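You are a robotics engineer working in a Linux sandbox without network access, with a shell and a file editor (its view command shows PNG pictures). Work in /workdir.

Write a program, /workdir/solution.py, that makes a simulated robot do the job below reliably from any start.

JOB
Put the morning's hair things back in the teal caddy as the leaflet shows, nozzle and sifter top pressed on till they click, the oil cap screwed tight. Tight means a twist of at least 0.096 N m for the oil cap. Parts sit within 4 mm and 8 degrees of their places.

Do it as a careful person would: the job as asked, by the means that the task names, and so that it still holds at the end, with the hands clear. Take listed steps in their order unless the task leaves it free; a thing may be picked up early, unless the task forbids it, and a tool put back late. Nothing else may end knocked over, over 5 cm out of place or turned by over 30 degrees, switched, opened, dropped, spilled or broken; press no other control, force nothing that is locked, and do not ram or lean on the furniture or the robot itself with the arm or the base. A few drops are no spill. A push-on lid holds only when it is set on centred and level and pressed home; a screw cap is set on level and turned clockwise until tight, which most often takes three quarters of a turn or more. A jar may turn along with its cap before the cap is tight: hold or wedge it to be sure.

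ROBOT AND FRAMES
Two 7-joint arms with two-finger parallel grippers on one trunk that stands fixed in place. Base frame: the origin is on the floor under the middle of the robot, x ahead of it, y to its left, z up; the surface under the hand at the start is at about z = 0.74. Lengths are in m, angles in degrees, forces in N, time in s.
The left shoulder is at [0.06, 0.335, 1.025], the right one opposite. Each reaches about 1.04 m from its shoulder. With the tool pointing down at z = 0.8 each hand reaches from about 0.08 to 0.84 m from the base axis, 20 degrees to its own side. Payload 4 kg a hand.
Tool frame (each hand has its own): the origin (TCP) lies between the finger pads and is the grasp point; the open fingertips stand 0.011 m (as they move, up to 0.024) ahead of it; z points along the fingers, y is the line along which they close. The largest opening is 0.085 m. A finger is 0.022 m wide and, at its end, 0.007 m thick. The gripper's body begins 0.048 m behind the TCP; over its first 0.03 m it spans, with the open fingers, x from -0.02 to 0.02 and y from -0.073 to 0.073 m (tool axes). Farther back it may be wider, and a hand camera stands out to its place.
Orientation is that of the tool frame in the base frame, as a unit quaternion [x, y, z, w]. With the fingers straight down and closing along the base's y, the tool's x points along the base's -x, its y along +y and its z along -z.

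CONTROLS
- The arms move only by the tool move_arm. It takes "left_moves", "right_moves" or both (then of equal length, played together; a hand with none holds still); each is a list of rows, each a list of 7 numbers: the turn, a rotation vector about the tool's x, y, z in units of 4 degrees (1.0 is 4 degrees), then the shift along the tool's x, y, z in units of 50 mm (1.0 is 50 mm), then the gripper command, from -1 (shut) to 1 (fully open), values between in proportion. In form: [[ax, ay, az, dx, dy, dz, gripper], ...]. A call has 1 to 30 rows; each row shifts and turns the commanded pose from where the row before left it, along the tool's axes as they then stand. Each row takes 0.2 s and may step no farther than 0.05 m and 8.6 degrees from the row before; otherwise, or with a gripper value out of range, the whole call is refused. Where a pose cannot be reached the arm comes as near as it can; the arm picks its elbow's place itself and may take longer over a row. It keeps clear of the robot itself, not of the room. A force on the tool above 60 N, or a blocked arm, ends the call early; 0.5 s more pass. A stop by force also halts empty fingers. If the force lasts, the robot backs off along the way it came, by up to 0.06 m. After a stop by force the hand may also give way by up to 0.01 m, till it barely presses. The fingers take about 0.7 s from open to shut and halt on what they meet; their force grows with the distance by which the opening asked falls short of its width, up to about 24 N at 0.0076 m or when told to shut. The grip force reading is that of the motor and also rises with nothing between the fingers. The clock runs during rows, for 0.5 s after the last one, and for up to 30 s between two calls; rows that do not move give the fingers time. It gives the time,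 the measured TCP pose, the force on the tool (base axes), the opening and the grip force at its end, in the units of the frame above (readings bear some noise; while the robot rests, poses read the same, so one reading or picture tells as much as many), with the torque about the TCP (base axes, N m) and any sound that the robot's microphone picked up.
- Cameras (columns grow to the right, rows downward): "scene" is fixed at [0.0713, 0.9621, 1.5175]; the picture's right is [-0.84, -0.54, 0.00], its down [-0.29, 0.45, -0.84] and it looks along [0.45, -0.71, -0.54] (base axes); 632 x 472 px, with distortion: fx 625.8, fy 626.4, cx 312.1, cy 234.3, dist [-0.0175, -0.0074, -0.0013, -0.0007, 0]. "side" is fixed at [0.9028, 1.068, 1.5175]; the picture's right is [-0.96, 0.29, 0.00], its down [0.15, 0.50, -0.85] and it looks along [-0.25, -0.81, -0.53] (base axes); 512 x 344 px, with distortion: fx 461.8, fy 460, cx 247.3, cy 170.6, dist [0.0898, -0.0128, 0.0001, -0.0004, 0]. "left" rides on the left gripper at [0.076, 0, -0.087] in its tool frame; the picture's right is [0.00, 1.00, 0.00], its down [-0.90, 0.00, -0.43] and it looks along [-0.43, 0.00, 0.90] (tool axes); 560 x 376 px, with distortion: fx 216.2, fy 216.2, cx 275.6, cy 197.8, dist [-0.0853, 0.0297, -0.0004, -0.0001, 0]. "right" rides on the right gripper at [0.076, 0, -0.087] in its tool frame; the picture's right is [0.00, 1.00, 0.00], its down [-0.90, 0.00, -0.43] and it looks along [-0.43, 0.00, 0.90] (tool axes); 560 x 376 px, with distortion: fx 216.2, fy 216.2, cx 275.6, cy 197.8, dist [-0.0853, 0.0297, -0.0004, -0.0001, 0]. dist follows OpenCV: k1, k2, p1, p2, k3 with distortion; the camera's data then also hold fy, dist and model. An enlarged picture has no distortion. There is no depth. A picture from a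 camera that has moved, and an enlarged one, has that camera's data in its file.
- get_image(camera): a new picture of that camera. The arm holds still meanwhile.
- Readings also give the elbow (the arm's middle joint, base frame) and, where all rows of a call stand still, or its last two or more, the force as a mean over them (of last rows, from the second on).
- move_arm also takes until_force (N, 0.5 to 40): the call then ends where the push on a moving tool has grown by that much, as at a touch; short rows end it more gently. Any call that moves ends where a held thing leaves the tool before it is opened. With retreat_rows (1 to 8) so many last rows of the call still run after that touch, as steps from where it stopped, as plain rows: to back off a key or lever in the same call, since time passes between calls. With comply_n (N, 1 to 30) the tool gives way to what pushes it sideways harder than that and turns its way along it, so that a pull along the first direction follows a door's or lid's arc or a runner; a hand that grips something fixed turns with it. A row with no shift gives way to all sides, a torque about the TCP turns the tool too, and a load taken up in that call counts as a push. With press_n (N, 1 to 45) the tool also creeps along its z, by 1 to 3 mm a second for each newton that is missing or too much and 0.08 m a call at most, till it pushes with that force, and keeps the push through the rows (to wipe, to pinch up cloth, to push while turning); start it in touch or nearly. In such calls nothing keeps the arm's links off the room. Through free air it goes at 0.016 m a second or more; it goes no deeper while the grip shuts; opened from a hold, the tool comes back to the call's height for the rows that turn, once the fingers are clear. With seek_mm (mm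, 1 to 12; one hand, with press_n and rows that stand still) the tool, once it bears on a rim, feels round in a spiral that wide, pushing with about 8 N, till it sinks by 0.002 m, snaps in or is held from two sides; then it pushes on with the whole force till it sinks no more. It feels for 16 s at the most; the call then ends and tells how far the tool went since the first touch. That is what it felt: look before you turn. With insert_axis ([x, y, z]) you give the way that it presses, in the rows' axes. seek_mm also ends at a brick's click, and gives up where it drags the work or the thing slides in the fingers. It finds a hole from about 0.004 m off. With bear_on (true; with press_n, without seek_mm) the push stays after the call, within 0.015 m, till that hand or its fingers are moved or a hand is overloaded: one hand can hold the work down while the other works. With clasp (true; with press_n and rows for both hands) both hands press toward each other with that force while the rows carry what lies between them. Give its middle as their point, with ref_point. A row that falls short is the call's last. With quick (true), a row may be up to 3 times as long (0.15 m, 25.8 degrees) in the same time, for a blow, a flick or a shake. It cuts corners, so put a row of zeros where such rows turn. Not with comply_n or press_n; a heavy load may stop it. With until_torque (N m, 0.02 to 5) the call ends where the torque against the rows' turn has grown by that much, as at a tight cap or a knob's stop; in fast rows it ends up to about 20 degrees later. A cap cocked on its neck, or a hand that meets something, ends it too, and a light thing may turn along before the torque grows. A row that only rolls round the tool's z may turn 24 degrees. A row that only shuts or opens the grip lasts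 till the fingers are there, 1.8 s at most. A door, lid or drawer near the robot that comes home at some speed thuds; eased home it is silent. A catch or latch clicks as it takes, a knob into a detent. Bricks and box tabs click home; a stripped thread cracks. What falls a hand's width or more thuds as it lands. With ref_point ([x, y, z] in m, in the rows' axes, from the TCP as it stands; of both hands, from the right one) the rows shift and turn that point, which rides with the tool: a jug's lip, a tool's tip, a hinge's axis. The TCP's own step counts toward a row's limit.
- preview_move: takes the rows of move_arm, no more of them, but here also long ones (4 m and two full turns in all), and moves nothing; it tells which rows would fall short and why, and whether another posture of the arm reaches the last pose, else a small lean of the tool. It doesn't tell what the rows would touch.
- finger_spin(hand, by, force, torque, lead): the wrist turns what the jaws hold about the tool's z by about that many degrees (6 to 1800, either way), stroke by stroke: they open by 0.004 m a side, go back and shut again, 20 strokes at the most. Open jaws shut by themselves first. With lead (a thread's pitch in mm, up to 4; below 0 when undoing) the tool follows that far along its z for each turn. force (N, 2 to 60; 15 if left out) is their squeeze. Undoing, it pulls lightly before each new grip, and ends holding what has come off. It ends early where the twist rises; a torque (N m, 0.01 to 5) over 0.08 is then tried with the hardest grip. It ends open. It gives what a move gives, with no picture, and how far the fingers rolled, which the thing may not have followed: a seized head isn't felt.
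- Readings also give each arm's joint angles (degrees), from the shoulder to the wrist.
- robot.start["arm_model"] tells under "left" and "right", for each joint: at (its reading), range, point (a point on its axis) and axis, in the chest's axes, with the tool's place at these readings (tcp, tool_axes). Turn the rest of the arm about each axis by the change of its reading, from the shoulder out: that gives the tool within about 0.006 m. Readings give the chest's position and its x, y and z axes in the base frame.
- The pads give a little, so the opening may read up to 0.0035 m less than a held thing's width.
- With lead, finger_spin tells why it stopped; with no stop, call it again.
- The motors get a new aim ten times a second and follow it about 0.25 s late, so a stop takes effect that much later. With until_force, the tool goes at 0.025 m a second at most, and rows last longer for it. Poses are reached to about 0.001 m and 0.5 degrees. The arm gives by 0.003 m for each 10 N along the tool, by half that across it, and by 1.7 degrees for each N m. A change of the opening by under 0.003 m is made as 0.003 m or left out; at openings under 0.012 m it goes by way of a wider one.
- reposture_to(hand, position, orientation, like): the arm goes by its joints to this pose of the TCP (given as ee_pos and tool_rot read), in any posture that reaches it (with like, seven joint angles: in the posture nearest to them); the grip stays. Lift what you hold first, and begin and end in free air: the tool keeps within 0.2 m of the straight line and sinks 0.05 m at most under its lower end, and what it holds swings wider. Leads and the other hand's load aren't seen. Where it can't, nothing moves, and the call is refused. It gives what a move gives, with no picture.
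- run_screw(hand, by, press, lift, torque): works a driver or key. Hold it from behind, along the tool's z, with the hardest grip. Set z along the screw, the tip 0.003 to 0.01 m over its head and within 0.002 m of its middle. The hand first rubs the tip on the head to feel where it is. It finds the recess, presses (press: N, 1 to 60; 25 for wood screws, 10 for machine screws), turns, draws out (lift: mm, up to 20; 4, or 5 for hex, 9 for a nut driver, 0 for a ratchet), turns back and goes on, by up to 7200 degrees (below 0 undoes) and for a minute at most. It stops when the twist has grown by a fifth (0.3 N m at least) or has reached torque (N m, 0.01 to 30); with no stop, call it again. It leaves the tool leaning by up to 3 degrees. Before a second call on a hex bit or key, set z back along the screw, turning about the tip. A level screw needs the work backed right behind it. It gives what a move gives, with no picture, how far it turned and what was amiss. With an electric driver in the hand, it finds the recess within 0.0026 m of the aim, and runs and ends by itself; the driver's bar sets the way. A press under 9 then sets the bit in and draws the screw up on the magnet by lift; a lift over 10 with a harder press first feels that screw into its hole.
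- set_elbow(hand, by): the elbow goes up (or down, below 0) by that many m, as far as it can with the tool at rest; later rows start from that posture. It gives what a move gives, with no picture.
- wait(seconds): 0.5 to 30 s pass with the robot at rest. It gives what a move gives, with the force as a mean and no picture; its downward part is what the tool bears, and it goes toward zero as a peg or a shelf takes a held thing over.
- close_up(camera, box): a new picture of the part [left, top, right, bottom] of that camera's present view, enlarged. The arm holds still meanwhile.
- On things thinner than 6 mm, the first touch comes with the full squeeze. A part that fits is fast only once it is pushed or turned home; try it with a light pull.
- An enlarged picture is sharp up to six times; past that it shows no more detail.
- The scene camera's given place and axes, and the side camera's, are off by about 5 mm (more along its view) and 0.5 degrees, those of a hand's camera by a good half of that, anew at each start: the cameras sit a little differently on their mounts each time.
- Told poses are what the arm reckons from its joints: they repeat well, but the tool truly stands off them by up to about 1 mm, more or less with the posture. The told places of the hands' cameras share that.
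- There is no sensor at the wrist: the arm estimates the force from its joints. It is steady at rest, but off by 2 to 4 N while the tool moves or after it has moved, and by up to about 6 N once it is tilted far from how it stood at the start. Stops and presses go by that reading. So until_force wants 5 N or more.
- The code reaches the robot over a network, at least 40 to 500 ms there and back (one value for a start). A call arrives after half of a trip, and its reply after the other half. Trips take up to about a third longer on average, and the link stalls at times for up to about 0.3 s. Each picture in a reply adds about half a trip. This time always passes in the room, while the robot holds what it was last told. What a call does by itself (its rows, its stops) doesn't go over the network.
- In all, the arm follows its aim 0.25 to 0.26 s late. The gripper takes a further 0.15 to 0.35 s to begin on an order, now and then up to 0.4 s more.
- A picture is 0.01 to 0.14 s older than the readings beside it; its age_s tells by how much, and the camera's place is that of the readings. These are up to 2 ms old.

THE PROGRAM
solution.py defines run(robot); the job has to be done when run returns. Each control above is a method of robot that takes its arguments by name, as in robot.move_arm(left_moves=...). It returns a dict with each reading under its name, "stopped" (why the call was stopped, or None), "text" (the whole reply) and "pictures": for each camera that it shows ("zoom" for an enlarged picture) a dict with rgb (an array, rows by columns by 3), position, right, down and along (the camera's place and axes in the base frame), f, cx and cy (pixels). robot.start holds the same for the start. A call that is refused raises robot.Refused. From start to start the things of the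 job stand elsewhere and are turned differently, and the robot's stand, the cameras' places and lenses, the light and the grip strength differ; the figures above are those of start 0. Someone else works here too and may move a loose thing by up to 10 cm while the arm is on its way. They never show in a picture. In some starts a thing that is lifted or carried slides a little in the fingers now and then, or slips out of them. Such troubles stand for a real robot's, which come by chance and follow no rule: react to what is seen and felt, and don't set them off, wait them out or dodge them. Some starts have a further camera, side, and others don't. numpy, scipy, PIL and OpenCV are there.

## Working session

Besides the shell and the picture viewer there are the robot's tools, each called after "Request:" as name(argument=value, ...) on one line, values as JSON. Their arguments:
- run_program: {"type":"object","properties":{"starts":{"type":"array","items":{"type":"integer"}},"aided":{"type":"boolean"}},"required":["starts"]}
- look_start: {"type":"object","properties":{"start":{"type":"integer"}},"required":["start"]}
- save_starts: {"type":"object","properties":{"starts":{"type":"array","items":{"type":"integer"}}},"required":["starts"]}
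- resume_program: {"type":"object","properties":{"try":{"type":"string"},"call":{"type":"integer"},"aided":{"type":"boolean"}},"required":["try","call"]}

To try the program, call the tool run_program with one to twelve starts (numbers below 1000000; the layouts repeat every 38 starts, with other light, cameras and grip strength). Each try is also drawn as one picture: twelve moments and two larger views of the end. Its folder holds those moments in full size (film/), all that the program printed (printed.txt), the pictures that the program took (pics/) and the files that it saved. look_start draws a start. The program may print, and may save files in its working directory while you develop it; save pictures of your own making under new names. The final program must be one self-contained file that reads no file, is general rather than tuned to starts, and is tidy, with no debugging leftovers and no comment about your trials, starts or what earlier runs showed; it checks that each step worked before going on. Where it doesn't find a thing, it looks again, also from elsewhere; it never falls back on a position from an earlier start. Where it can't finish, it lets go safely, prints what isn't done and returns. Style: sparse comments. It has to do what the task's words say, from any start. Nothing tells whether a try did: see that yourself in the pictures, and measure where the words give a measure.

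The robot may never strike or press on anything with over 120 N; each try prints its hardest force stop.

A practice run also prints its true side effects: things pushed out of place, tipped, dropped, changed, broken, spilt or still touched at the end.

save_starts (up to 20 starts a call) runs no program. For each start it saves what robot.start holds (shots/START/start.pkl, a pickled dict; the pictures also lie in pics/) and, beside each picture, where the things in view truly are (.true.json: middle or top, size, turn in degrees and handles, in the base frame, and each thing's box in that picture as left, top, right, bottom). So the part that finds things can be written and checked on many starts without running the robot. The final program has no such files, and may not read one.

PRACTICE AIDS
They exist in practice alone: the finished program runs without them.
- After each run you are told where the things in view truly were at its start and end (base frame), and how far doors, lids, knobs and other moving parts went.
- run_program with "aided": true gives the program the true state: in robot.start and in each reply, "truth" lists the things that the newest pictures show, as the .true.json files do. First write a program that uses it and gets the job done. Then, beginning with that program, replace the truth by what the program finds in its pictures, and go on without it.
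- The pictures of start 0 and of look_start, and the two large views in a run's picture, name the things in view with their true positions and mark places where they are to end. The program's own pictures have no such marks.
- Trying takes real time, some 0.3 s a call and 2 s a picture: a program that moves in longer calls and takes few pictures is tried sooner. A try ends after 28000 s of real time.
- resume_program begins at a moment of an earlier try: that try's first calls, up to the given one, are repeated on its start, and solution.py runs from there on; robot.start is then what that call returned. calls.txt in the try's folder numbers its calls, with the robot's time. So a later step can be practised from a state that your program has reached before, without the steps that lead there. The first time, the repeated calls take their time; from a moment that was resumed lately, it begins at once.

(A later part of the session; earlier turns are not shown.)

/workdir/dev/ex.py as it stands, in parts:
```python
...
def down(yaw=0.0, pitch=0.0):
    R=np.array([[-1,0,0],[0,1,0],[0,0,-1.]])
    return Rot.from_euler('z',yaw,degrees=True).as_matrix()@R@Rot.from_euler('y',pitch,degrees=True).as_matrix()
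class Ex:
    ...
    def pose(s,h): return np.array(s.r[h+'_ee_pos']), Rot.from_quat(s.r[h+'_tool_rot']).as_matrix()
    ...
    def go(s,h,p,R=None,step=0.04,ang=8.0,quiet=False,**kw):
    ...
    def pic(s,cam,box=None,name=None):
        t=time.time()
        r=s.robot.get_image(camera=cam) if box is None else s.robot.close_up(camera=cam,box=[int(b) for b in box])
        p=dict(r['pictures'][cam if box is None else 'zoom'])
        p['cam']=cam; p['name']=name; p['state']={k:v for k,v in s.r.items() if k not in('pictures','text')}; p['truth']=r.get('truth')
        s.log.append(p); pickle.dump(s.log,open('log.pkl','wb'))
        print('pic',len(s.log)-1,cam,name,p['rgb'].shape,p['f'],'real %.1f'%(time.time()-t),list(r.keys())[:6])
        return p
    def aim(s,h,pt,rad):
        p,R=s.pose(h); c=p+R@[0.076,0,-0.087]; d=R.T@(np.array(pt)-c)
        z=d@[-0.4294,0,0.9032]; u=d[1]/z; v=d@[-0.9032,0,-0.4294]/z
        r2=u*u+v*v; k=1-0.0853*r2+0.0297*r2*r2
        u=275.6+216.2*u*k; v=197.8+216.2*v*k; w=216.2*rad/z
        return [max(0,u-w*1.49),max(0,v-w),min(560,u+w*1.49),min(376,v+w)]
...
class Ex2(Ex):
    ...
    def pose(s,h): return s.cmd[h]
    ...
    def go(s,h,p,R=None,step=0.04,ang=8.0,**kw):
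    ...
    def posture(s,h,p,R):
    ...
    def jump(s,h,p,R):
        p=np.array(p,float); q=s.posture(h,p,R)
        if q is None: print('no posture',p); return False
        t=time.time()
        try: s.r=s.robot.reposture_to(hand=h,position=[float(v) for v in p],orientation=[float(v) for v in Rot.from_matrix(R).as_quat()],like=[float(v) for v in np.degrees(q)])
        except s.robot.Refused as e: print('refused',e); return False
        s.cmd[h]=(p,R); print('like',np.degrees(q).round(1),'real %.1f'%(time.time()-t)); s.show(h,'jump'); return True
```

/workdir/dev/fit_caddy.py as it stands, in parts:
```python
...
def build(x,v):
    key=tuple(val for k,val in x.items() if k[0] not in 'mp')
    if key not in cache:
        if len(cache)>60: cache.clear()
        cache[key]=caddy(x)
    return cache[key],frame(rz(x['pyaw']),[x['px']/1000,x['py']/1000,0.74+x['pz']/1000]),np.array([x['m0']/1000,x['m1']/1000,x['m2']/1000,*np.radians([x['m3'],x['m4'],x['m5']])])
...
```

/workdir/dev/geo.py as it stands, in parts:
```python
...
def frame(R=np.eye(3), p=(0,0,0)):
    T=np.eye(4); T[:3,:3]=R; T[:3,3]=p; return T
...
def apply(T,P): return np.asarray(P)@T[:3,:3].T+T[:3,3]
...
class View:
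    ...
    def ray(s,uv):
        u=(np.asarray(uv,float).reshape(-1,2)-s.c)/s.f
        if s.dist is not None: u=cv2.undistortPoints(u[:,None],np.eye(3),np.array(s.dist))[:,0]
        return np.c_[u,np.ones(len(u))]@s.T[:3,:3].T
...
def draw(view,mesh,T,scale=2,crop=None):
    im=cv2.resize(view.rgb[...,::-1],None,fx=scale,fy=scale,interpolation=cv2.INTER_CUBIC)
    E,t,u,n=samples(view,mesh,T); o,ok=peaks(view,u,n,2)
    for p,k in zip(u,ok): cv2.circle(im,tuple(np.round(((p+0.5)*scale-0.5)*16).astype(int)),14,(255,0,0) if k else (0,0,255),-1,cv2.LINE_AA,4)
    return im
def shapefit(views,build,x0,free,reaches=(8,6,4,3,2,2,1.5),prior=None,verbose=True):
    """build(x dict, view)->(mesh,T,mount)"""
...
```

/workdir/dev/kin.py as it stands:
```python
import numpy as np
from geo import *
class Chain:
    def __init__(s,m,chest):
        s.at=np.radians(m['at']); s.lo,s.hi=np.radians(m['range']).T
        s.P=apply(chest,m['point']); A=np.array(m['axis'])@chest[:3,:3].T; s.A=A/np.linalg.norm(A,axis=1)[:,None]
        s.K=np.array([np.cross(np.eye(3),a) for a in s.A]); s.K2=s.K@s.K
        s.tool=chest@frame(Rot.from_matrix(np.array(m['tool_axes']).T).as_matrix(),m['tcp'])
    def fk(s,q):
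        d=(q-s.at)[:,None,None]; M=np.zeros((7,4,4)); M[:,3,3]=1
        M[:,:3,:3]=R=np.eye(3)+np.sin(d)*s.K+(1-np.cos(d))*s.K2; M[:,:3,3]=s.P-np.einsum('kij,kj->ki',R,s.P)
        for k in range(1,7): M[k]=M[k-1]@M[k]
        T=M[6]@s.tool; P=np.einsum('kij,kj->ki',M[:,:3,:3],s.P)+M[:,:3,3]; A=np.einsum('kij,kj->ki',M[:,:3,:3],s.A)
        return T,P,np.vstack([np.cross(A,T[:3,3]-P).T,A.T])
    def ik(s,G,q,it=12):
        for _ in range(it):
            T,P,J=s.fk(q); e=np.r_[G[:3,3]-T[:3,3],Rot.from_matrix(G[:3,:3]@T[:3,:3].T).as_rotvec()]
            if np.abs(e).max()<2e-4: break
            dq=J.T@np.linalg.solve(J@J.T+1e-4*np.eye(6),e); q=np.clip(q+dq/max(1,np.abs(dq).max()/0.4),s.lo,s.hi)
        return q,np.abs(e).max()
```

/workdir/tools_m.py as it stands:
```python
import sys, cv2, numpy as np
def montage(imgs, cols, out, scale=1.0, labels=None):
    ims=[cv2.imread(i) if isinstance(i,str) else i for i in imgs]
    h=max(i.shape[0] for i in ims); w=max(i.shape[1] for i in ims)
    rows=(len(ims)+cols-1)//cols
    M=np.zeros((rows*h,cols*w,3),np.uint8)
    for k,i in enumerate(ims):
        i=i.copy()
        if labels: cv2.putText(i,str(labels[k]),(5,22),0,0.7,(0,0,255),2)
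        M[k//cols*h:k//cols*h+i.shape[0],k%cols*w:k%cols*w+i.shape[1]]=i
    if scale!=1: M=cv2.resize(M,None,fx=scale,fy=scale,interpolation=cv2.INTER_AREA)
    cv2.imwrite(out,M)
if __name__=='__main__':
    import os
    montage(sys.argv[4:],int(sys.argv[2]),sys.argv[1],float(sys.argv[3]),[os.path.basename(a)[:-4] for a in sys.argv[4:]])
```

```bash
cd /workdir; grep -v '^pic' runs/006_start0/printed.txt | cut -c1-330 | head -22; python3 - <<'EOF'
import pickle
from tools_m import *
log=pickle.load(open('runs/006_start0/log.pkl','rb'))
montage([log[i]['rgb'][...,::-1] for i in (26,28,30,31,35,41,25,36,42)],3,'tmp/a.png')
EOF
```

```text
go left [0.55  0.087 0.9  ] err [-0.4 -0.7 -0.2] [0.11 0.   0.11] q [13.0, 42.0, -24.6, 76.7, 17.9, 65.3, 140.4] F [-1.4, 0.8, 0.1] M [-0.18, -0.11, -0.09] open 0.0853 None t 1.4 []
go left [0.55  0.087 0.95 ] err [-0.7 -0.2  0.4] [-0.11 -0.11  0.11] q [12.5, 39.0, -25.9, 72.4, 16.7, 72.1, 141.5] F [0.0, 1.3, 0.1] M [-0.21, 0.07, 0.1] open 0.0853 None t 3.6 []
go left [0.62 0.03 0.91] err [-0.4 -0.2 -0.1] [0.05 0.41 0.3 ] q [27.8, 51.6, -0.6, 50.6, 0.3, 78.1, 51.5] F [-0.2, 1.6, -0.2] M [-0.3, 0.05, -0.01] open 0.0853 None t 6.9 []
go left [0.62 0.03 0.96] err [-0.3  0.  -0. ] [-0.09  0.07  0.14] q [27.7, 49.9, -0.9, 44.9, 0.5, 85.2, 51.6] F [-1.3, 0.7, 0.3] M [0.11, -0.18, -0.11] open 0.0853 None t 9.0 []
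go left [0.68 0.1  0.92] err [-0.8  0.2 -0.1] [-0.12  0.1   0.33] q [24.8, 55.9, 15.1, 40.4, -12.7, 84.8, -25.3] F [-0.7, 0.9, 0.0] M [-0.1, 0.07, -0.1] open 0.0853 None t 12.1 []
go left [0.68 0.1  0.97] err [-0.5  0.2 -0.9] [-0.11 -0.01 -0.02] q [24.0, 55.4, 15.0, 32.3, -12.4, 93.1, -26.1] F [-0.3, 0.4, 0.1] M [-0.1, -0.04, 0.15] open 0.0853 None t 14.3 []
like [  18.3   42.9    2.    55.    -1.4   82.1 -106.6] real 3.4
jump left [0.63 0.15 0.98] err [ 0.  -0.2  0.7] [ 0.    0.16 -0.16] q [19.3, 42.9, 4.4, 55.0, -3.1, 82.3, -105.4] F [-0.3, 1.9, 0.9] M [-0.26, -0.12, -0.13] open 0.0853 None t 19.2 []
go left [0.63 0.15 0.92] err [0.4 0.6 0.3] [ 0.    0.16 -0.32] q [18.7, 45.0, 3.0, 62.1, -2.2, 73.0, -105.7] F [-0.9, 1.0, 0.0] M [-0.06, -0.03, -0.05] open 0.0853 None t 20.3 []
go left [0.63 0.15 0.97] err [ 0.5 -0.1  0.9] [ 0.    0.   -0.16] q [18.9, 43.1, 3.4, 56.3, -2.4, 80.6, -105.8] F [0.5, 0.5, 0.7] M [0.04, 0.02, -0.07] open 0.0853 None t 22.6 []
like [ 39.5  17.4   1.9 104.4  22.6  40.3 127.2] real 7.7
jump left [0.5   0.087 0.98 ] err [0.2 0.6 0.4] [-0.02  0.18  0.11] q [36.6, 17.5, -1.5, 104.2, 24.0, 40.8, 126.0] F [-0.5, 0.7, 1.5] M [0.0, -0.04, 0.02] open 0.0853 None t 35.1 []
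go left [0.5   0.087 0.88 ] err [-0.4 -0.3 -0.3] [-0.02  0.18  0.11] q [42.3, 26.8, 6.0, 112.9, 31.6, 23.6, 115.0] F [-0.5, 1.2, 2.2] M [-0.18, -0.05, 0.07] open 0.0853 None t 36.3 []
go left [0.5   0.087 0.93 ] err [-0.6 -0.1  0.5] [-0.14  0.18  0.09] q [38.7, 21.5, 1.1, 109.1, 27.8, 32.3, 120.6] F [-1.3, 0.7, 0.3] M [-0.12, -0.19, 0.11] open 0.0853 None t 38.5 []
go left [0.45 0.2  1.  ] err [-0.7 -0.5  0.6] [-0.23 -0.23 -0.11] q [6.1, 17.3, -16.1, 95.4, 5.0, 67.8, 156.7] F [-0.1, -0.1, -0.2] M [0.07, 0.03, -0.1] open 0.0853 None t 40.0 []
like [ -7.1  27.3  -1.3 113.4 -72.2  77.9 -40.2] real 6.7
jump right [ 0.45 -0.08  1.05] err [ 0.5 -0.1  0.2] [-0.04  0.11 -0.02] q [-8.3, 27.4, -2.9, 113.3, -71.9, 77.2, -40.6] F [2.7, -4.8, -0.6] M [0.67, 0.0, 0.16] open 0.0853 None t 50.2 []
go left [0.45 0.2  1.  ] err [-0.3 -0.2  0.4] [0. 0. 0.] q [6.2, 17.5, -16.0, 95.2, 5.1, 68.0, 156.5] F [-0.3, 2.3, 1.8] M [-0.2, -0.01, 0.08] open 0.0853 None t 51.0 []
go left [0.45 0.2  1.  ] err [ 0.6 -0.1  0.1] [0.24 0.08 0.  ] q [17.5, 16.7, -1.0, 95.4, 0.5, 68.0, 71.3] F [-1.0, -0.4, 0.0] M [-0.01, -0.21, 0.06] open 0.0853 None t 54.5 []
go left [0.45 0.2  1.  ] err [ 0.4 -0.1  0.4] [-0.11  0.    0.  ] q [30.6, 16.6, 16.4, 96.0, -5.1, 68.1, -12.9] F [-0.7, 2.1, -0.6] M [-0.3, -0.05, 0.12] open 0.0853 None t 58.1 []
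go left [0.45 0.2  1.  ] err [ 0.2 -0.3  0.2] [ 0.08 -0.08  0.  ] q [17.5, 16.6, -1.1, 95.5, 0.5, 67.8, 71.2] F [-0.7, 0.4, 0.3] M [-0.06, -0.06, -0.04] open 0.0853 None t 61.6 []
grip 1 0.0853 0.0 [-0.7, 0.3, 0.2] 62.5
```

View /workdir/tmp/a.png

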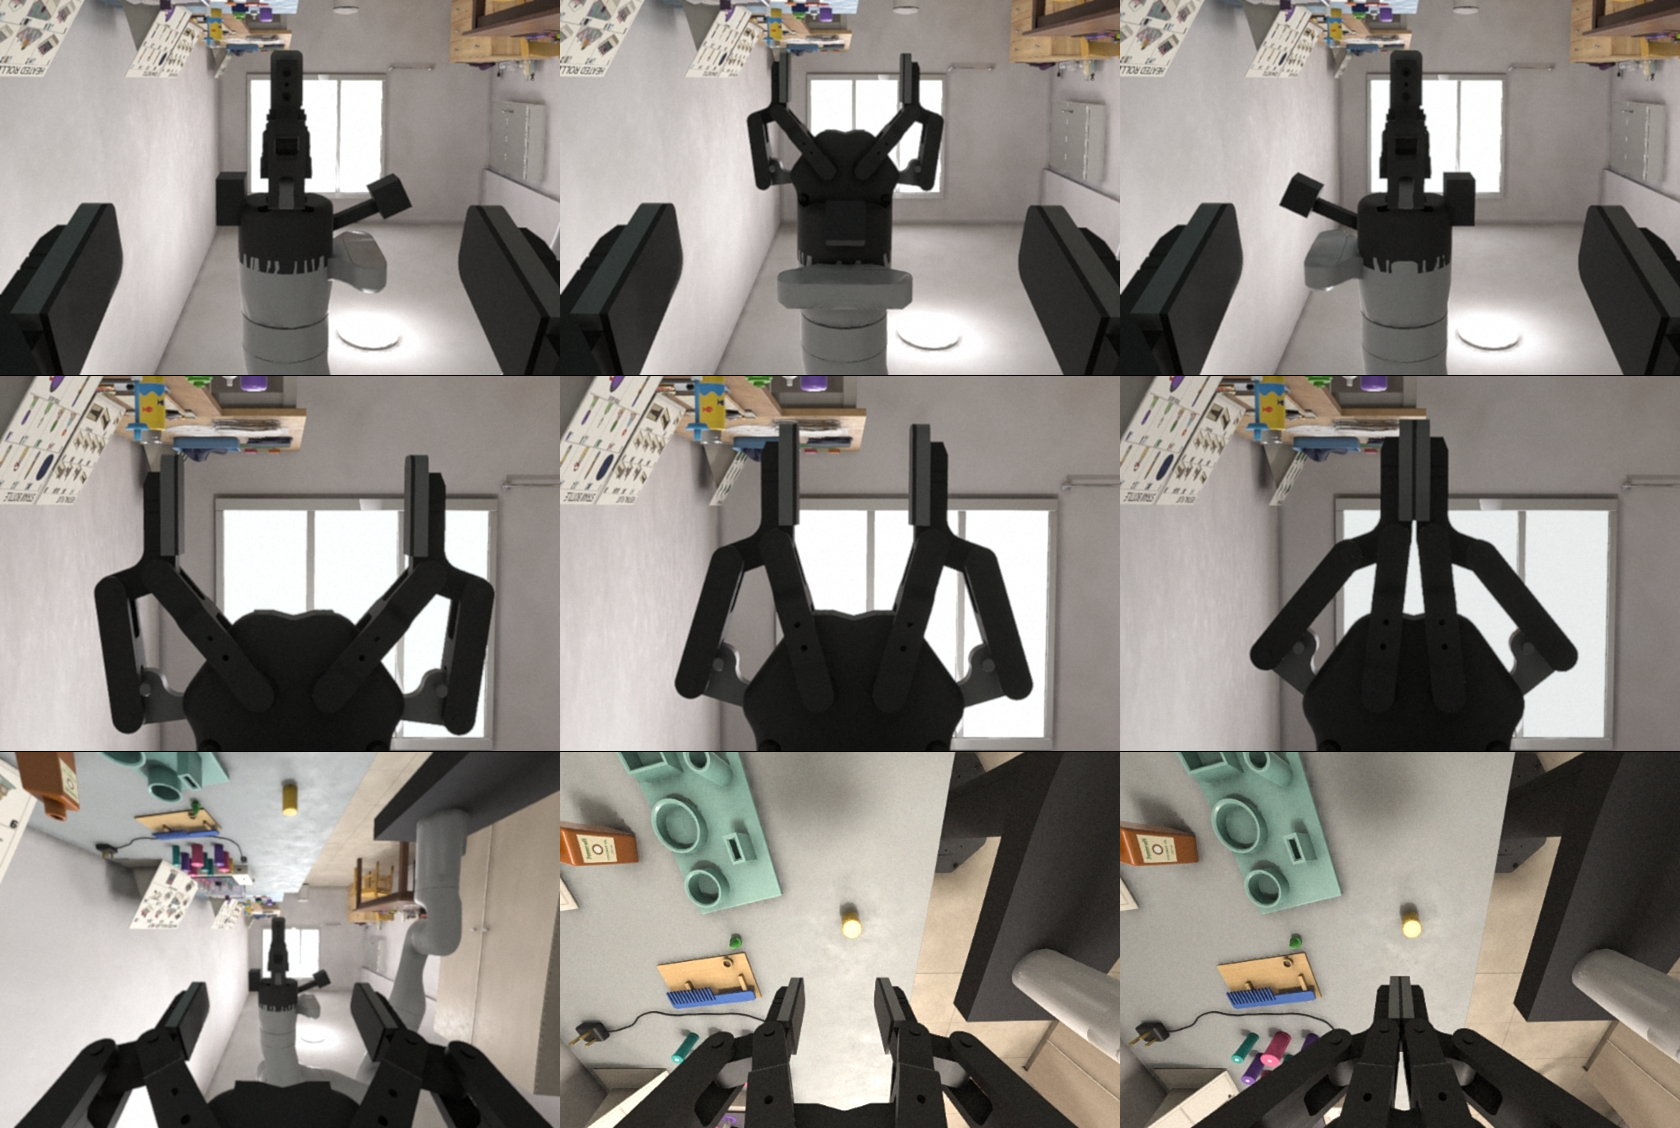

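```bash
cd /workdir; python3 - <<'EOF'
import sys; sys.path.insert(0,'/workdir/dev')
from fit_caddy import *
np.set_printoptions(precision=1,suppress=True,linewidth=200)
log=pickle.load(open('runs/006_start0/log.pkl','rb'))
def tool(i,pts,ax,off=0):
    p=log[i]; v=View(p); st=p['state']; T=frame(Rot.from_quat(st['left_tool_rot']).as_matrix(),st['left_ee_pos']); Ti=np.linalg.inv(T)
    e=apply(Ti,v.T[:3,3]); d=v.ray(pts)@Ti[:3,:3].T; o=off*np.sign(e[ax])
    print(i,[tuple(int(round(a)) for a in q) for q in (e+d*((o-e[ax])/d[:,ax:ax+1]))*1000])
tool(26,[(217,178),(246,178),(217,226),(241,215),(332,215),(368,187),(394,174),(411,203),(384,219),(386,262),(350,232),(380,292),(262,150),(312,150)],1,0.01)
tool(28,[(218,270),(352,270),(218,308),(238,215),(333,215)],0,0.05)
tool(31,[(162,81),(183,81),(183,180),(145,100),(145,175),(95,215),(115,355),(235,238),(285,238),(185,320)],0,0.011)
tool(35,[(219,49),(238,49),(238,148),(202,68),(202,145),(155,178),(117,315)],0,0.011)
tool(41,[(279,45),(295,45),(295,143),(262,62),(262,145),(205,170),(131,283)],0,0.011)
V=[View(p) for p in log[:25]]
x=pickle.load(open('tmp/caddy_x.pkl','rb'))
x.update(bx=-82,by=-30,ba=20.8,bh=42,bw=5,jx=-2,jy=-34.5,ja=27.8,jh=32,jw=5,sx=80,sy=-30,sa=21.8,sh=42,sw=5,tx=-45,ty=42,ta=8.8,th=69,tw=5,cx=45,cy=42,ca=11.8,cb=3.8,ch=59,cw=5,k=2,kz=2,top=14,floor=14,B=70)
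x=shapefit(V,build,x,'px py pyaw m0 m1 m2 m3 m4 m5'.split(),reaches=(6,4,3))
x=shapefit(V,build,x,[k for k in x if k not in('pz','A')],reaches=(5,4,3,3,2,2))
pickle.dump(x,open('tmp/caddy_x2.pkl','wb'))
montage([draw(v,*build(x,v)[:2],scale=1) for v in (V[0],V[1],V[2],V[8],V[9],V[16],V[17],V[23],V[24])],3,'/workdir/tmp/a.png')
EOF
```

```text
26 [(-49, -10, -82), (-27, -10, -82), (-49, -10, -119), (-31, -10, -111), (38, -10, -111), (65, -10, -90), (85, -10, -80), (98, -10, -102), (78, -10, -114), (80, -10, -148), (52, -10, -124), (75, -10, -172), (-15, -10, -61), (23, -10, -61)]
28 [(50, -43, -139), (50, 49, -139), (50, -43, -166), (50, -28, -100), (50, 36, -101)]
31 [(11, -44, 10), (11, -36, 10), (11, -37, -26), (11, -50, 3), (11, -50, -24), (11, -69, -39), (11, -63, -91), (11, -18, -47), (11, 1, -48), (11, -37, -78)]
35 [(11, -23, 21), (11, -16, 21), (11, -16, -14), (11, -29, 14), (11, -30, -13), (11, -47, -25), (11, -62, -76)]
41 [(11, -1, 23), (11, 4, 23), (11, 4, -13), (11, -7, 17), (11, -8, -13), (11, -29, -22), (11, -56, -64)]
mad 1.05 found [0.62, 0.68, 0.69, 0.85, 0.85, 0.76, 0.66, 0.72, 0.78, 0.8, 0.75, 0.66, 0.72, 0.95, 0.89, 0.68, 0.66, 0.71, 0.77, 0.81, 0.74, 0.7, 0.79, 0.83, 0.82]
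{'px': 627.04, 'py': 86.66, 'pyaw': 101.93, 'm0': -2.03, 'm1': -3.92, 'm2': 1.67, 'm3': -0.43, 'm4': 0.06, 'm5': 0.23}
mad 0.50 found [0.76, 0.65, 0.6, 0.8, 0.78, 0.96, 0.66, 0.69, 0.84, 0.77, 0.85, 0.63, 0.65, 0.95, 0.85, 0.88, 0.65, 0.63, 0.94, 0.82, 0.81, 0.69, 0.72, 0.83, 0.77]
{'px': 627.04, 'py': 86.87, 'pyaw': 102.34, 'm0': -2.98, 'm1': -3.02, 'm2': 2.15, 'm3': -0.19, 'm4': 0.23, 'm5': -0.16, 'B': 69.72, 'top': 13.07, 'floor': 14.04, 'k': 1.75, 'kz': 2.05, 'bx': -82.17, 'by': -30.21, 'ba': 20.61, 'bh': 41.83, 'bw': 4.24, 'jx': -1.95, 'jy': -34.84, 'ja': 27.38, 'jh': 31.19, 'jw': 5.01, 'sx': 79.62, 'sy': -29.69, 'sa': 22.19, 'sh': 41.63, 'sw': 3.88, 'tx': -45.07, 'ty': 41.89, 'ta': 8.86, 'th': 68.93, 'tw': 4.49, 'cx': 45.05, 'cy': 42.01, 'ca': 11.87, 'cb': 3.85, 'ch': 58.87, 'cw': 4.97}
```

View /workdir/tmp/a.png

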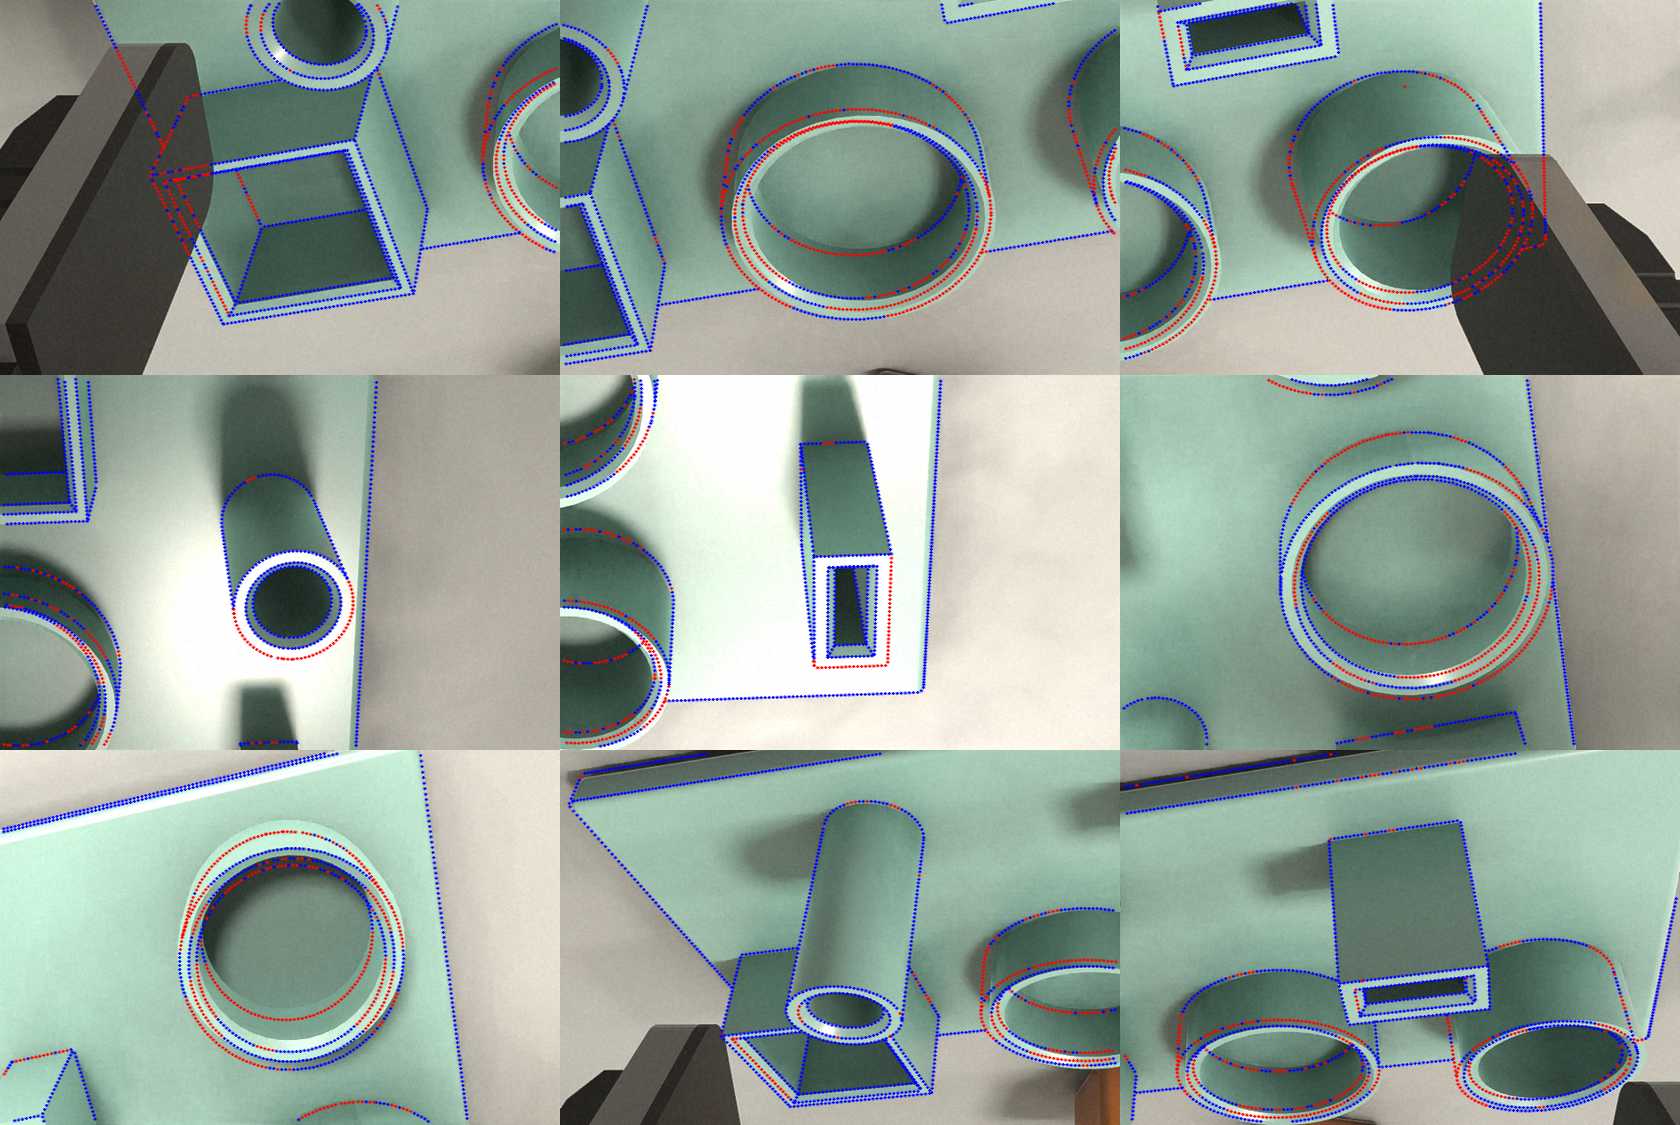

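```bash
cd /workdir; python3 - <<'EOF'
import sys; sys.path.insert(0,'/workdir/dev')
from fit_caddy import *
log=pickle.load(open('runs/006_start0/log.pkl','rb'))
V=[View(p) for p in log[:25]]
x=pickle.load(open('tmp/caddy_x2.pkl','rb'))
x.update(pyaw=102.0,top=14)
y=shapefit([V[i] for i in range(25) if i%5 in(0,3,4)],build,x,'px py pyaw m0 m1 m2 m3 m4 m5'.split(),reaches=(3,2,2))
x=y
for k,i in (('j',1),('s',2)):
    best=None
    for dx in (0,2):
      for dh in (0,2):
        y=dict(x); y[k+'x']+=dx; y[k+'h']=dict(j=32,s=42)[k]+dh; y[k+'a']=dict(j=27.8,s=21.8)[k]; y[k+'w']=4.3
        y=shapefit(V[i::5],build,y,[k+c for c in 'xyahw'],reaches=(8,6,5,4,3,3,2))
EOF
```

```text
mad 0.50 found [0.71, 0.76, 0.71, 0.95, 0.83, 0.77, 0.85, 0.95, 0.85, 0.88, 0.95, 0.81, 0.77, 0.78, 0.7]
{'px': 627.08, 'py': 86.84, 'pyaw': 102.33, 'm0': -3.07, 'm1': -3.3, 'm2': 2.02, 'm3': -0.26, 'm4': 0.25, 'm5': -0.16}
mad 0.60 found [0.68, 0.68, 0.69, 0.66, 0.79]
{'jx': -1.44, 'jy': -34.42, 'ja': 28.27, 'jh': 33.71, 'jw': 4.14}
mad 0.60 found [0.69, 0.67, 0.69, 0.67, 0.77]
{'jx': -1.35, 'jy': -34.62, 'ja': 28.26, 'jh': 33.81, 'jw': 4.33}
mad 0.38 found [0.91, 0.98, 0.89, 0.91, 0.92]
{'jx': 0.07, 'jy': -34.15, 'ja': 26.87, 'jh': 33.75, 'jw': 4.55}
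mad 0.38 found [0.91, 0.97, 0.89, 0.91, 0.92]
{'jx': 0.07, 'jy': -34.15, 'ja': 26.87, 'jh': 33.75, 'jw': 4.55}
mad 0.85 found [0.57, 0.7, 0.64, 0.63, 0.68]
{'sx': 80.13, 'sy': -29.29, 'sa': 22.47, 'sh': 41.84, 'sw': 3.25}
mad 0.72 found [0.57, 0.9, 0.61, 0.62, 0.58]
{'sx': 80.27, 'sy': -29.65, 'sa': 21.85, 'sh': 43.97, 'sw': 4.27}
mad 0.57 found [0.76, 0.95, 0.9, 0.9, 0.83]
{'sx': 82.3, 'sy': -30.04, 'sa': 21.86, 'sh': 41.69, 'sw': 4.53}
mad 0.57 found [0.76, 0.95, 0.9, 0.9, 0.83]
{'sx': 82.3, 'sy': -30.04, 'sa': 21.86, 'sh': 41.69, 'sw': 4.53}
```

```bash
cd /workdir; python3 - <<'EOF'
import sys; sys.path.insert(0,'/workdir/dev')
from fit_caddy import *
log=pickle.load(open('runs/006_start0/log.pkl','rb'))
V=[View(p) for p in log[:25]]
x=pickle.load(open('tmp/caddy_x2.pkl','rb'))
x.update(top=14,jx=0,jy=-34,ja=26.8,jh=34,jw=4.5,sx=82,sy=-30,sa=21.8,sh=42,sw=4.5)
x=shapefit(V,build,x,[k for k in x if k not in('pz','A')],reaches=(5,4,3,3,2,2))
pickle.dump(x,open('tmp/caddy_x2.pkl','wb'))
# per-pose residual of the arm
for i in range(5):
    y=shapefit(V[5*i:5*i+5],build,x,['px','py','pz','pyaw'],reaches=(4,3,2))
EOF
```

```text
mad 0.36 found [0.82, 0.97, 0.89, 0.91, 0.93, 0.95, 0.99, 0.97, 0.92, 0.93, 0.9, 0.94, 0.98, 0.95, 0.96, 0.91, 0.92, 0.93, 0.97, 0.95, 0.87, 0.96, 0.97, 0.92, 0.94]
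{'px': 627.13, 'py': 86.75, 'pyaw': 102.16, 'm0': -2.86, 'm1': -3.29, 'm2': 1.63, 'm3': -0.25, 'm4': 0.22, 'm5': -0.01, 'B': 69.7, 'top': 13.6, 'floor': 13.81, 'k': 1.96, 'kz': 2.11, 'bx': -82.2, 'by': -30.24, 'ba': 20.46, 'bh': 41.91, 'bw': 4.44, 'jx': 0.13, 'jy': -34.16, 'ja': 26.86, 'jh': 33.84, 'jw': 4.58, 'sx': 82.45, 'sy': -30.05, 'sa': 21.84, 'sh': 41.84, 'sw': 4.57, 'tx': -45.11, 'ty': 42.02, 'ta': 8.77, 'th': 69.04, 'tw': 4.61, 'cx': 45.2, 'cy': 42.17, 'ca': 11.79, 'cb': 3.76, 'ch': 59.02, 'cw': 5.1}
mad 0.41 found [0.82, 0.96, 0.89, 0.91, 0.95]
{'px': 626.95, 'py': 86.73, 'pz': 0.1, 'pyaw': 102.19}
mad 0.31 found [0.96, 0.99, 0.97, 0.92, 0.93]
{'px': 627.15, 'py': 86.68, 'pz': 0.27, 'pyaw': 102.17}
mad 0.23 found [0.9, 0.95, 0.98, 0.95, 0.95]
{'px': 627.13, 'py': 86.76, 'pz': 0.11, 'pyaw': 102.13}
mad 0.24 found [0.91, 0.92, 0.93, 0.97, 0.95]
{'px': 627.19, 'py': 86.7, 'pz': -0.14, 'pyaw': 102.16}
mad 0.26 found [0.87, 0.96, 0.97, 0.9, 0.93]
{'px': 627.54, 'py': 86.73, 'pz': -0.24, 'pyaw': 102.17}
```

```bash
cd /workdir; cat > solution.py <<'EOF'
import sys,os; sys.path.insert(0,'/workdir/dev')
from ex import *
def run(robot):
    e=Ex2(robot)
    e.jump('right',[0.33,-0.36,1.05],down(0))
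    def look(pt,yaw,pit,dist,rad,name):
        R=down(yaw,pit); p=np.array(pt)-dist*(R@[-0.4294,0,0.9032])-R@[0.076,0,-0.087]
        if p[2]<0.90: p=p-(R@[-0.4294,0,0.9032])*(0.90-p[2])/-(R@[-0.4294,0,0.9032])[2]
        q=e.posture('left',p,R)
        if q is None: print('skip',name,yaw,pit); return
        if e.pose('left')[0][2]<0.96: e.go('left',e.pose('left')[0]+[0,0,0.05])
        hi=p.copy(); hi[2]=max(hi[2],0.95)
        if e.jump('left',hi,R):
            e.go('left',p,R); e.pic('left',e.aim('left',pt,rad),name)
    for yaw,pit in ((0,0),(110,0),(200,0),(0,-20)): look([0.623,0.164,0.775],yaw,pit,0.25,0.09,'caddy')
    for name,pt,rad in (('bottle',[0.646,0.316,0.80],0.065),('nozzle',[0.487,0.419,0.748],0.022),('cap',[0.416,0.293,0.762],0.033),('comb',[0.624,0.458,0.759],0.075),('shaker',[0.675,-0.06,0.8],0.07),('sifter',[0.391,0.158,0.75],0.03),('jar',[0.706,0.025,0.769],0.045),('brush',[0.461,-0.139,0.752],0.07)):
        views={'bottle':((0,-30),(-60,-35),(70,0)),'nozzle':((0,20),(90,0),(-90,0)),'cap':((0,0),(170,-10),(-90,-30)),'comb':((0,15),(90,20),(90,-10),(-90,0)),'shaker':((-30,-30),(-70,-35),(-40,0)),'sifter':((0,10),(170,-10),(-90,-30)),'jar':((-30,-30),(-70,-35),(-40,0)),'brush':((-90,-35),(-90,10),(180,0),(0,10))}[name]
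        for yaw,pit in views: look(pt,yaw,pit,0.26 if name in('bottle','shaker','jar') else 0.2,rad,name)
EOF
```

```text
(no output)
```

Request:
run_program(starts=[2])

```text
start 2: the program ran to its end; ended at 375 s after 120 calls; force stops 0; side effects: none; picture: runs/007_start2/film.png
truly, at the start (base frame, m): hair care caddy middle [0.623, 0.164, 0.774], turned -10.0 degrees; coconut oil bottle middle [0.646, 0.316, 0.794], turned -37.0 degrees; powder shaker middle [0.675, -0.06, 0.798], turned -133.0 degrees; hair band jar middle [0.706, 0.025, 0.769], turned 176.0 degrees; small hairbrush middle [0.461, -0.139, 0.752], turned -73.0 degrees; wide-tooth comb middle [0.624, 0.458, 0.759], turned -100.0 degrees; dripper nozzle middle [0.487, 0.419, 0.748], turned 64.0 degrees; oil cap middle [0.416, 0.293, 0.762], turned 142.0 degrees; sifter top middle [0.391, 0.158, 0.75], turned -76.0 degrees; wooden rest middle [0.62, 0.436, 0.748], turned -100.0 degrees; medium heated roller middle [0.538, 0.61, 0.771], turned 90.0 degrees; large heated roller middle [0.608, 0.61, 0.771], turned 90.0 degrees; heater lead middle [0.631, 0.575, 0.743]; small heated roller middle [0.678, 0.61, 0.771], turned 90.0 degrees; large heated roller middle [0.538, 0.68, 0.771], turned 90.0 degrees; small heated roller middle [0.608, 0.68, 0.771], turned 90.0 degrees
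truly, at the end (base frame, m): hair care caddy middle [0.623, 0.164, 0.774], turned -10.0 degrees; coconut oil bottle middle [0.646, 0.316, 0.794], turned -37.0 degrees; powder shaker middle [0.675, -0.06, 0.798], turned -133.0 degrees; hair band jar middle [0.706, 0.025, 0.769], turned 176.0 degrees; small hairbrush middle [0.461, -0.139, 0.752], turned -73.0 degrees; wide-tooth comb middle [0.624, 0.458, 0.759], turned -100.0 degrees; dripper nozzle middle [0.487, 0.419, 0.748], turned 64.0 degrees; oil cap middle [0.416, 0.293, 0.762], turned 142.0 degrees; sifter top middle [0.391, 0.158, 0.75], turned -76.0 degrees
, 0.2, 109.8, -52.1, 45.4, -63.6] F [0.1, -0.3, 2.7] M [0.34, 0.14, -0.23] open 0.0853 None t 344.2 []
pic 26 left brush (375, 560, 3) 944.9 real 1.3 ['stopped', 'text', '4.37 times; it has an f, cx and cy of its own', 'pictures']
go left [0.461  0.0584 0.95  ] err [ 0.2 -0.  -0.1] [0.03 0.1  0.05] q [14.8, 24.3, 2.4, 106.3, -47.0, 51.5, -71.8] F [0.3, -0.7, 1.0] M [0.25, 0.12, -0.35] open 0.0853 None t 346.0 []
like [  52.7   53.5    2.4   40.1    4.3   94.2 -141.1] real 4.2
jump left [ 0.461  -0.1306  0.95  ] err [ 0.2 -0.3 -0.2] [-0.02  0.1  -0.24] q [53.3, 53.5, 4.3, 40.2, 2.8, 94.1, -140.2] F [-1.2, -0.1, 1.4] M [-0.11, -0.16, 0.08] open 0.0853 None t 350.5 []
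go left [ 0.461  -0.1306  0.9   ] err [ 0.3  0.1 -0.7] [-0.02  0.1  -0.24] q [53.5, 54.8, 4.5, 46.8, 2.6, 86.3, -140.8] F [0.3, 0.0, 1.9] M [-0.07, 0.12, 0.03] open 0.0853 None t 351.9 []
pic 27 left brush (375, 560, 3) 674.7 real 1.3 ['stopped', 'text', '3.12 times; it has an f, cx and cy of its own', 'pictures']
go left [ 0.461  -0.1306  0.95  ] err [ 0.   0.4 -0.5] [-0.1   0.02 -0.24] q [53.4, 53.3, 4.9, 40.7, 2.4, 93.8, -140.0] F [-0.5, -0.5, 0.7] M [-0.01, 0.03, 0.0] open 0.0853 None t 353.6 []
like [ 48.7  51.1   5.1  44.2  -4.   84.8 -45.1] real 5.7
jump left [ 0.4967 -0.139   0.95  ] err [ 0.6 -0.2  0.1] [ 0.11 -0.    0.11] q [48.4, 51.3, 4.5, 43.9, -3.4, 85.0, -45.5] F [-0.3, -0.7, 1.5] M [0.06, -0.04, -0.04] open 0.0853 None t 359.4 []
go left [ 0.4967 -0.139   0.9   ] err [-0.2 -0.1  0.4] [ 0.11 -0.    0.23] q [48.6, 52.6, 4.3, 50.3, -3.4, 77.3, -45.4] F [0.9, 0.5, 2.3] M [-0.08, 0.15, 0.02] open 0.0853 None t 361.4 []
pic 28 left brush (375, 560, 3) 682.6 real 1.1 ['stopped', 'text', '3.16 times; it has an f, cx and cy of its own', 'pictures']
go left [ 0.4967 -0.139   0.95  ] err [0.3 0.3 0.4] [ 0.11 -0.11  0.23] q [48.5, 51.1, 4.4, 44.2, -3.3, 84.9, -45.6] F [-0.4, -0.9, 0.9] M [0.08, -0.12, -0.02] open 0.0853 None t 363.2 []
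like [ 45.5  52.7  -2.6  42.   -5.3  92.1 132.9] real 10.1
jump left [ 0.4526 -0.139   0.95  ] err [-0.  -0.3  0.4] [0.12 0.1  0.1 ] q [44.3, 53.0, -6.3, 41.5, -2.4, 92.4, 131.6] F [-0.3, 0.2, 2.0] M [-0.07, -0.08, 0.01] open 0.0853 None t 373.1 []
go left [ 0.4526 -0.139   0.9   ] err [-0.1  0.   0.1] [0.12 0.1  0.1 ] q [44.6, 54.3, -4.6, 48.0, -3.6, 84.7, 132.9] F [-0.6, -0.6, 1.7] M [0.14, -0.18, -0.04] open 0.0853 None t 374.5 []
pic 29 left brush (375, 560, 3) 674.7 real 1.2 ['stopped', 'text', '3.12 times; it has an f, cx and cy of its own', 'pictures']
```

```bash
cd /workdir; grep -E '^(skip|refused|no post|pic)' runs/007_start2/printed.txt | cut -c1-60 | awk '{printf "%s %s %s %s; ", $1,$2,$3,$4}'; python3 - <<'EOF'
import pickle
from tools_m import *
log=pickle.load(open('runs/007_start2/log.pkl','rb'))
ii=[4,5,7,8,9,12,13,14,17,18,23,24,26,27,28,29]
montage([log[i]['rgb'][...,::-1] for i in ii],4,'tmp/a.png',0.8,ii)
EOF
```

```text
pic 0 left caddy; pic 1 left caddy; pic 2 left caddy; pic 3 left caddy; pic 4 left bottle; pic 5 left bottle; pic 6 left bottle; pic 7 left nozzle; pic 8 left nozzle; pic 9 left nozzle; pic 10 left cap; pic 11 left cap; pic 12 left cap; pic 13 left comb; pic 14 left comb; pic 15 left comb; pic 16 left comb; pic 17 left shaker; pic 18 left shaker; pic 19 left shaker; pic 20 left sifter; pic 21 left sifter; pic 22 left sifter; pic 23 left jar; pic 24 left jar; pic 25 left jar; pic 26 left brush; pic 27 left brush; pic 28 left brush; pic 29 left brush; 
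```

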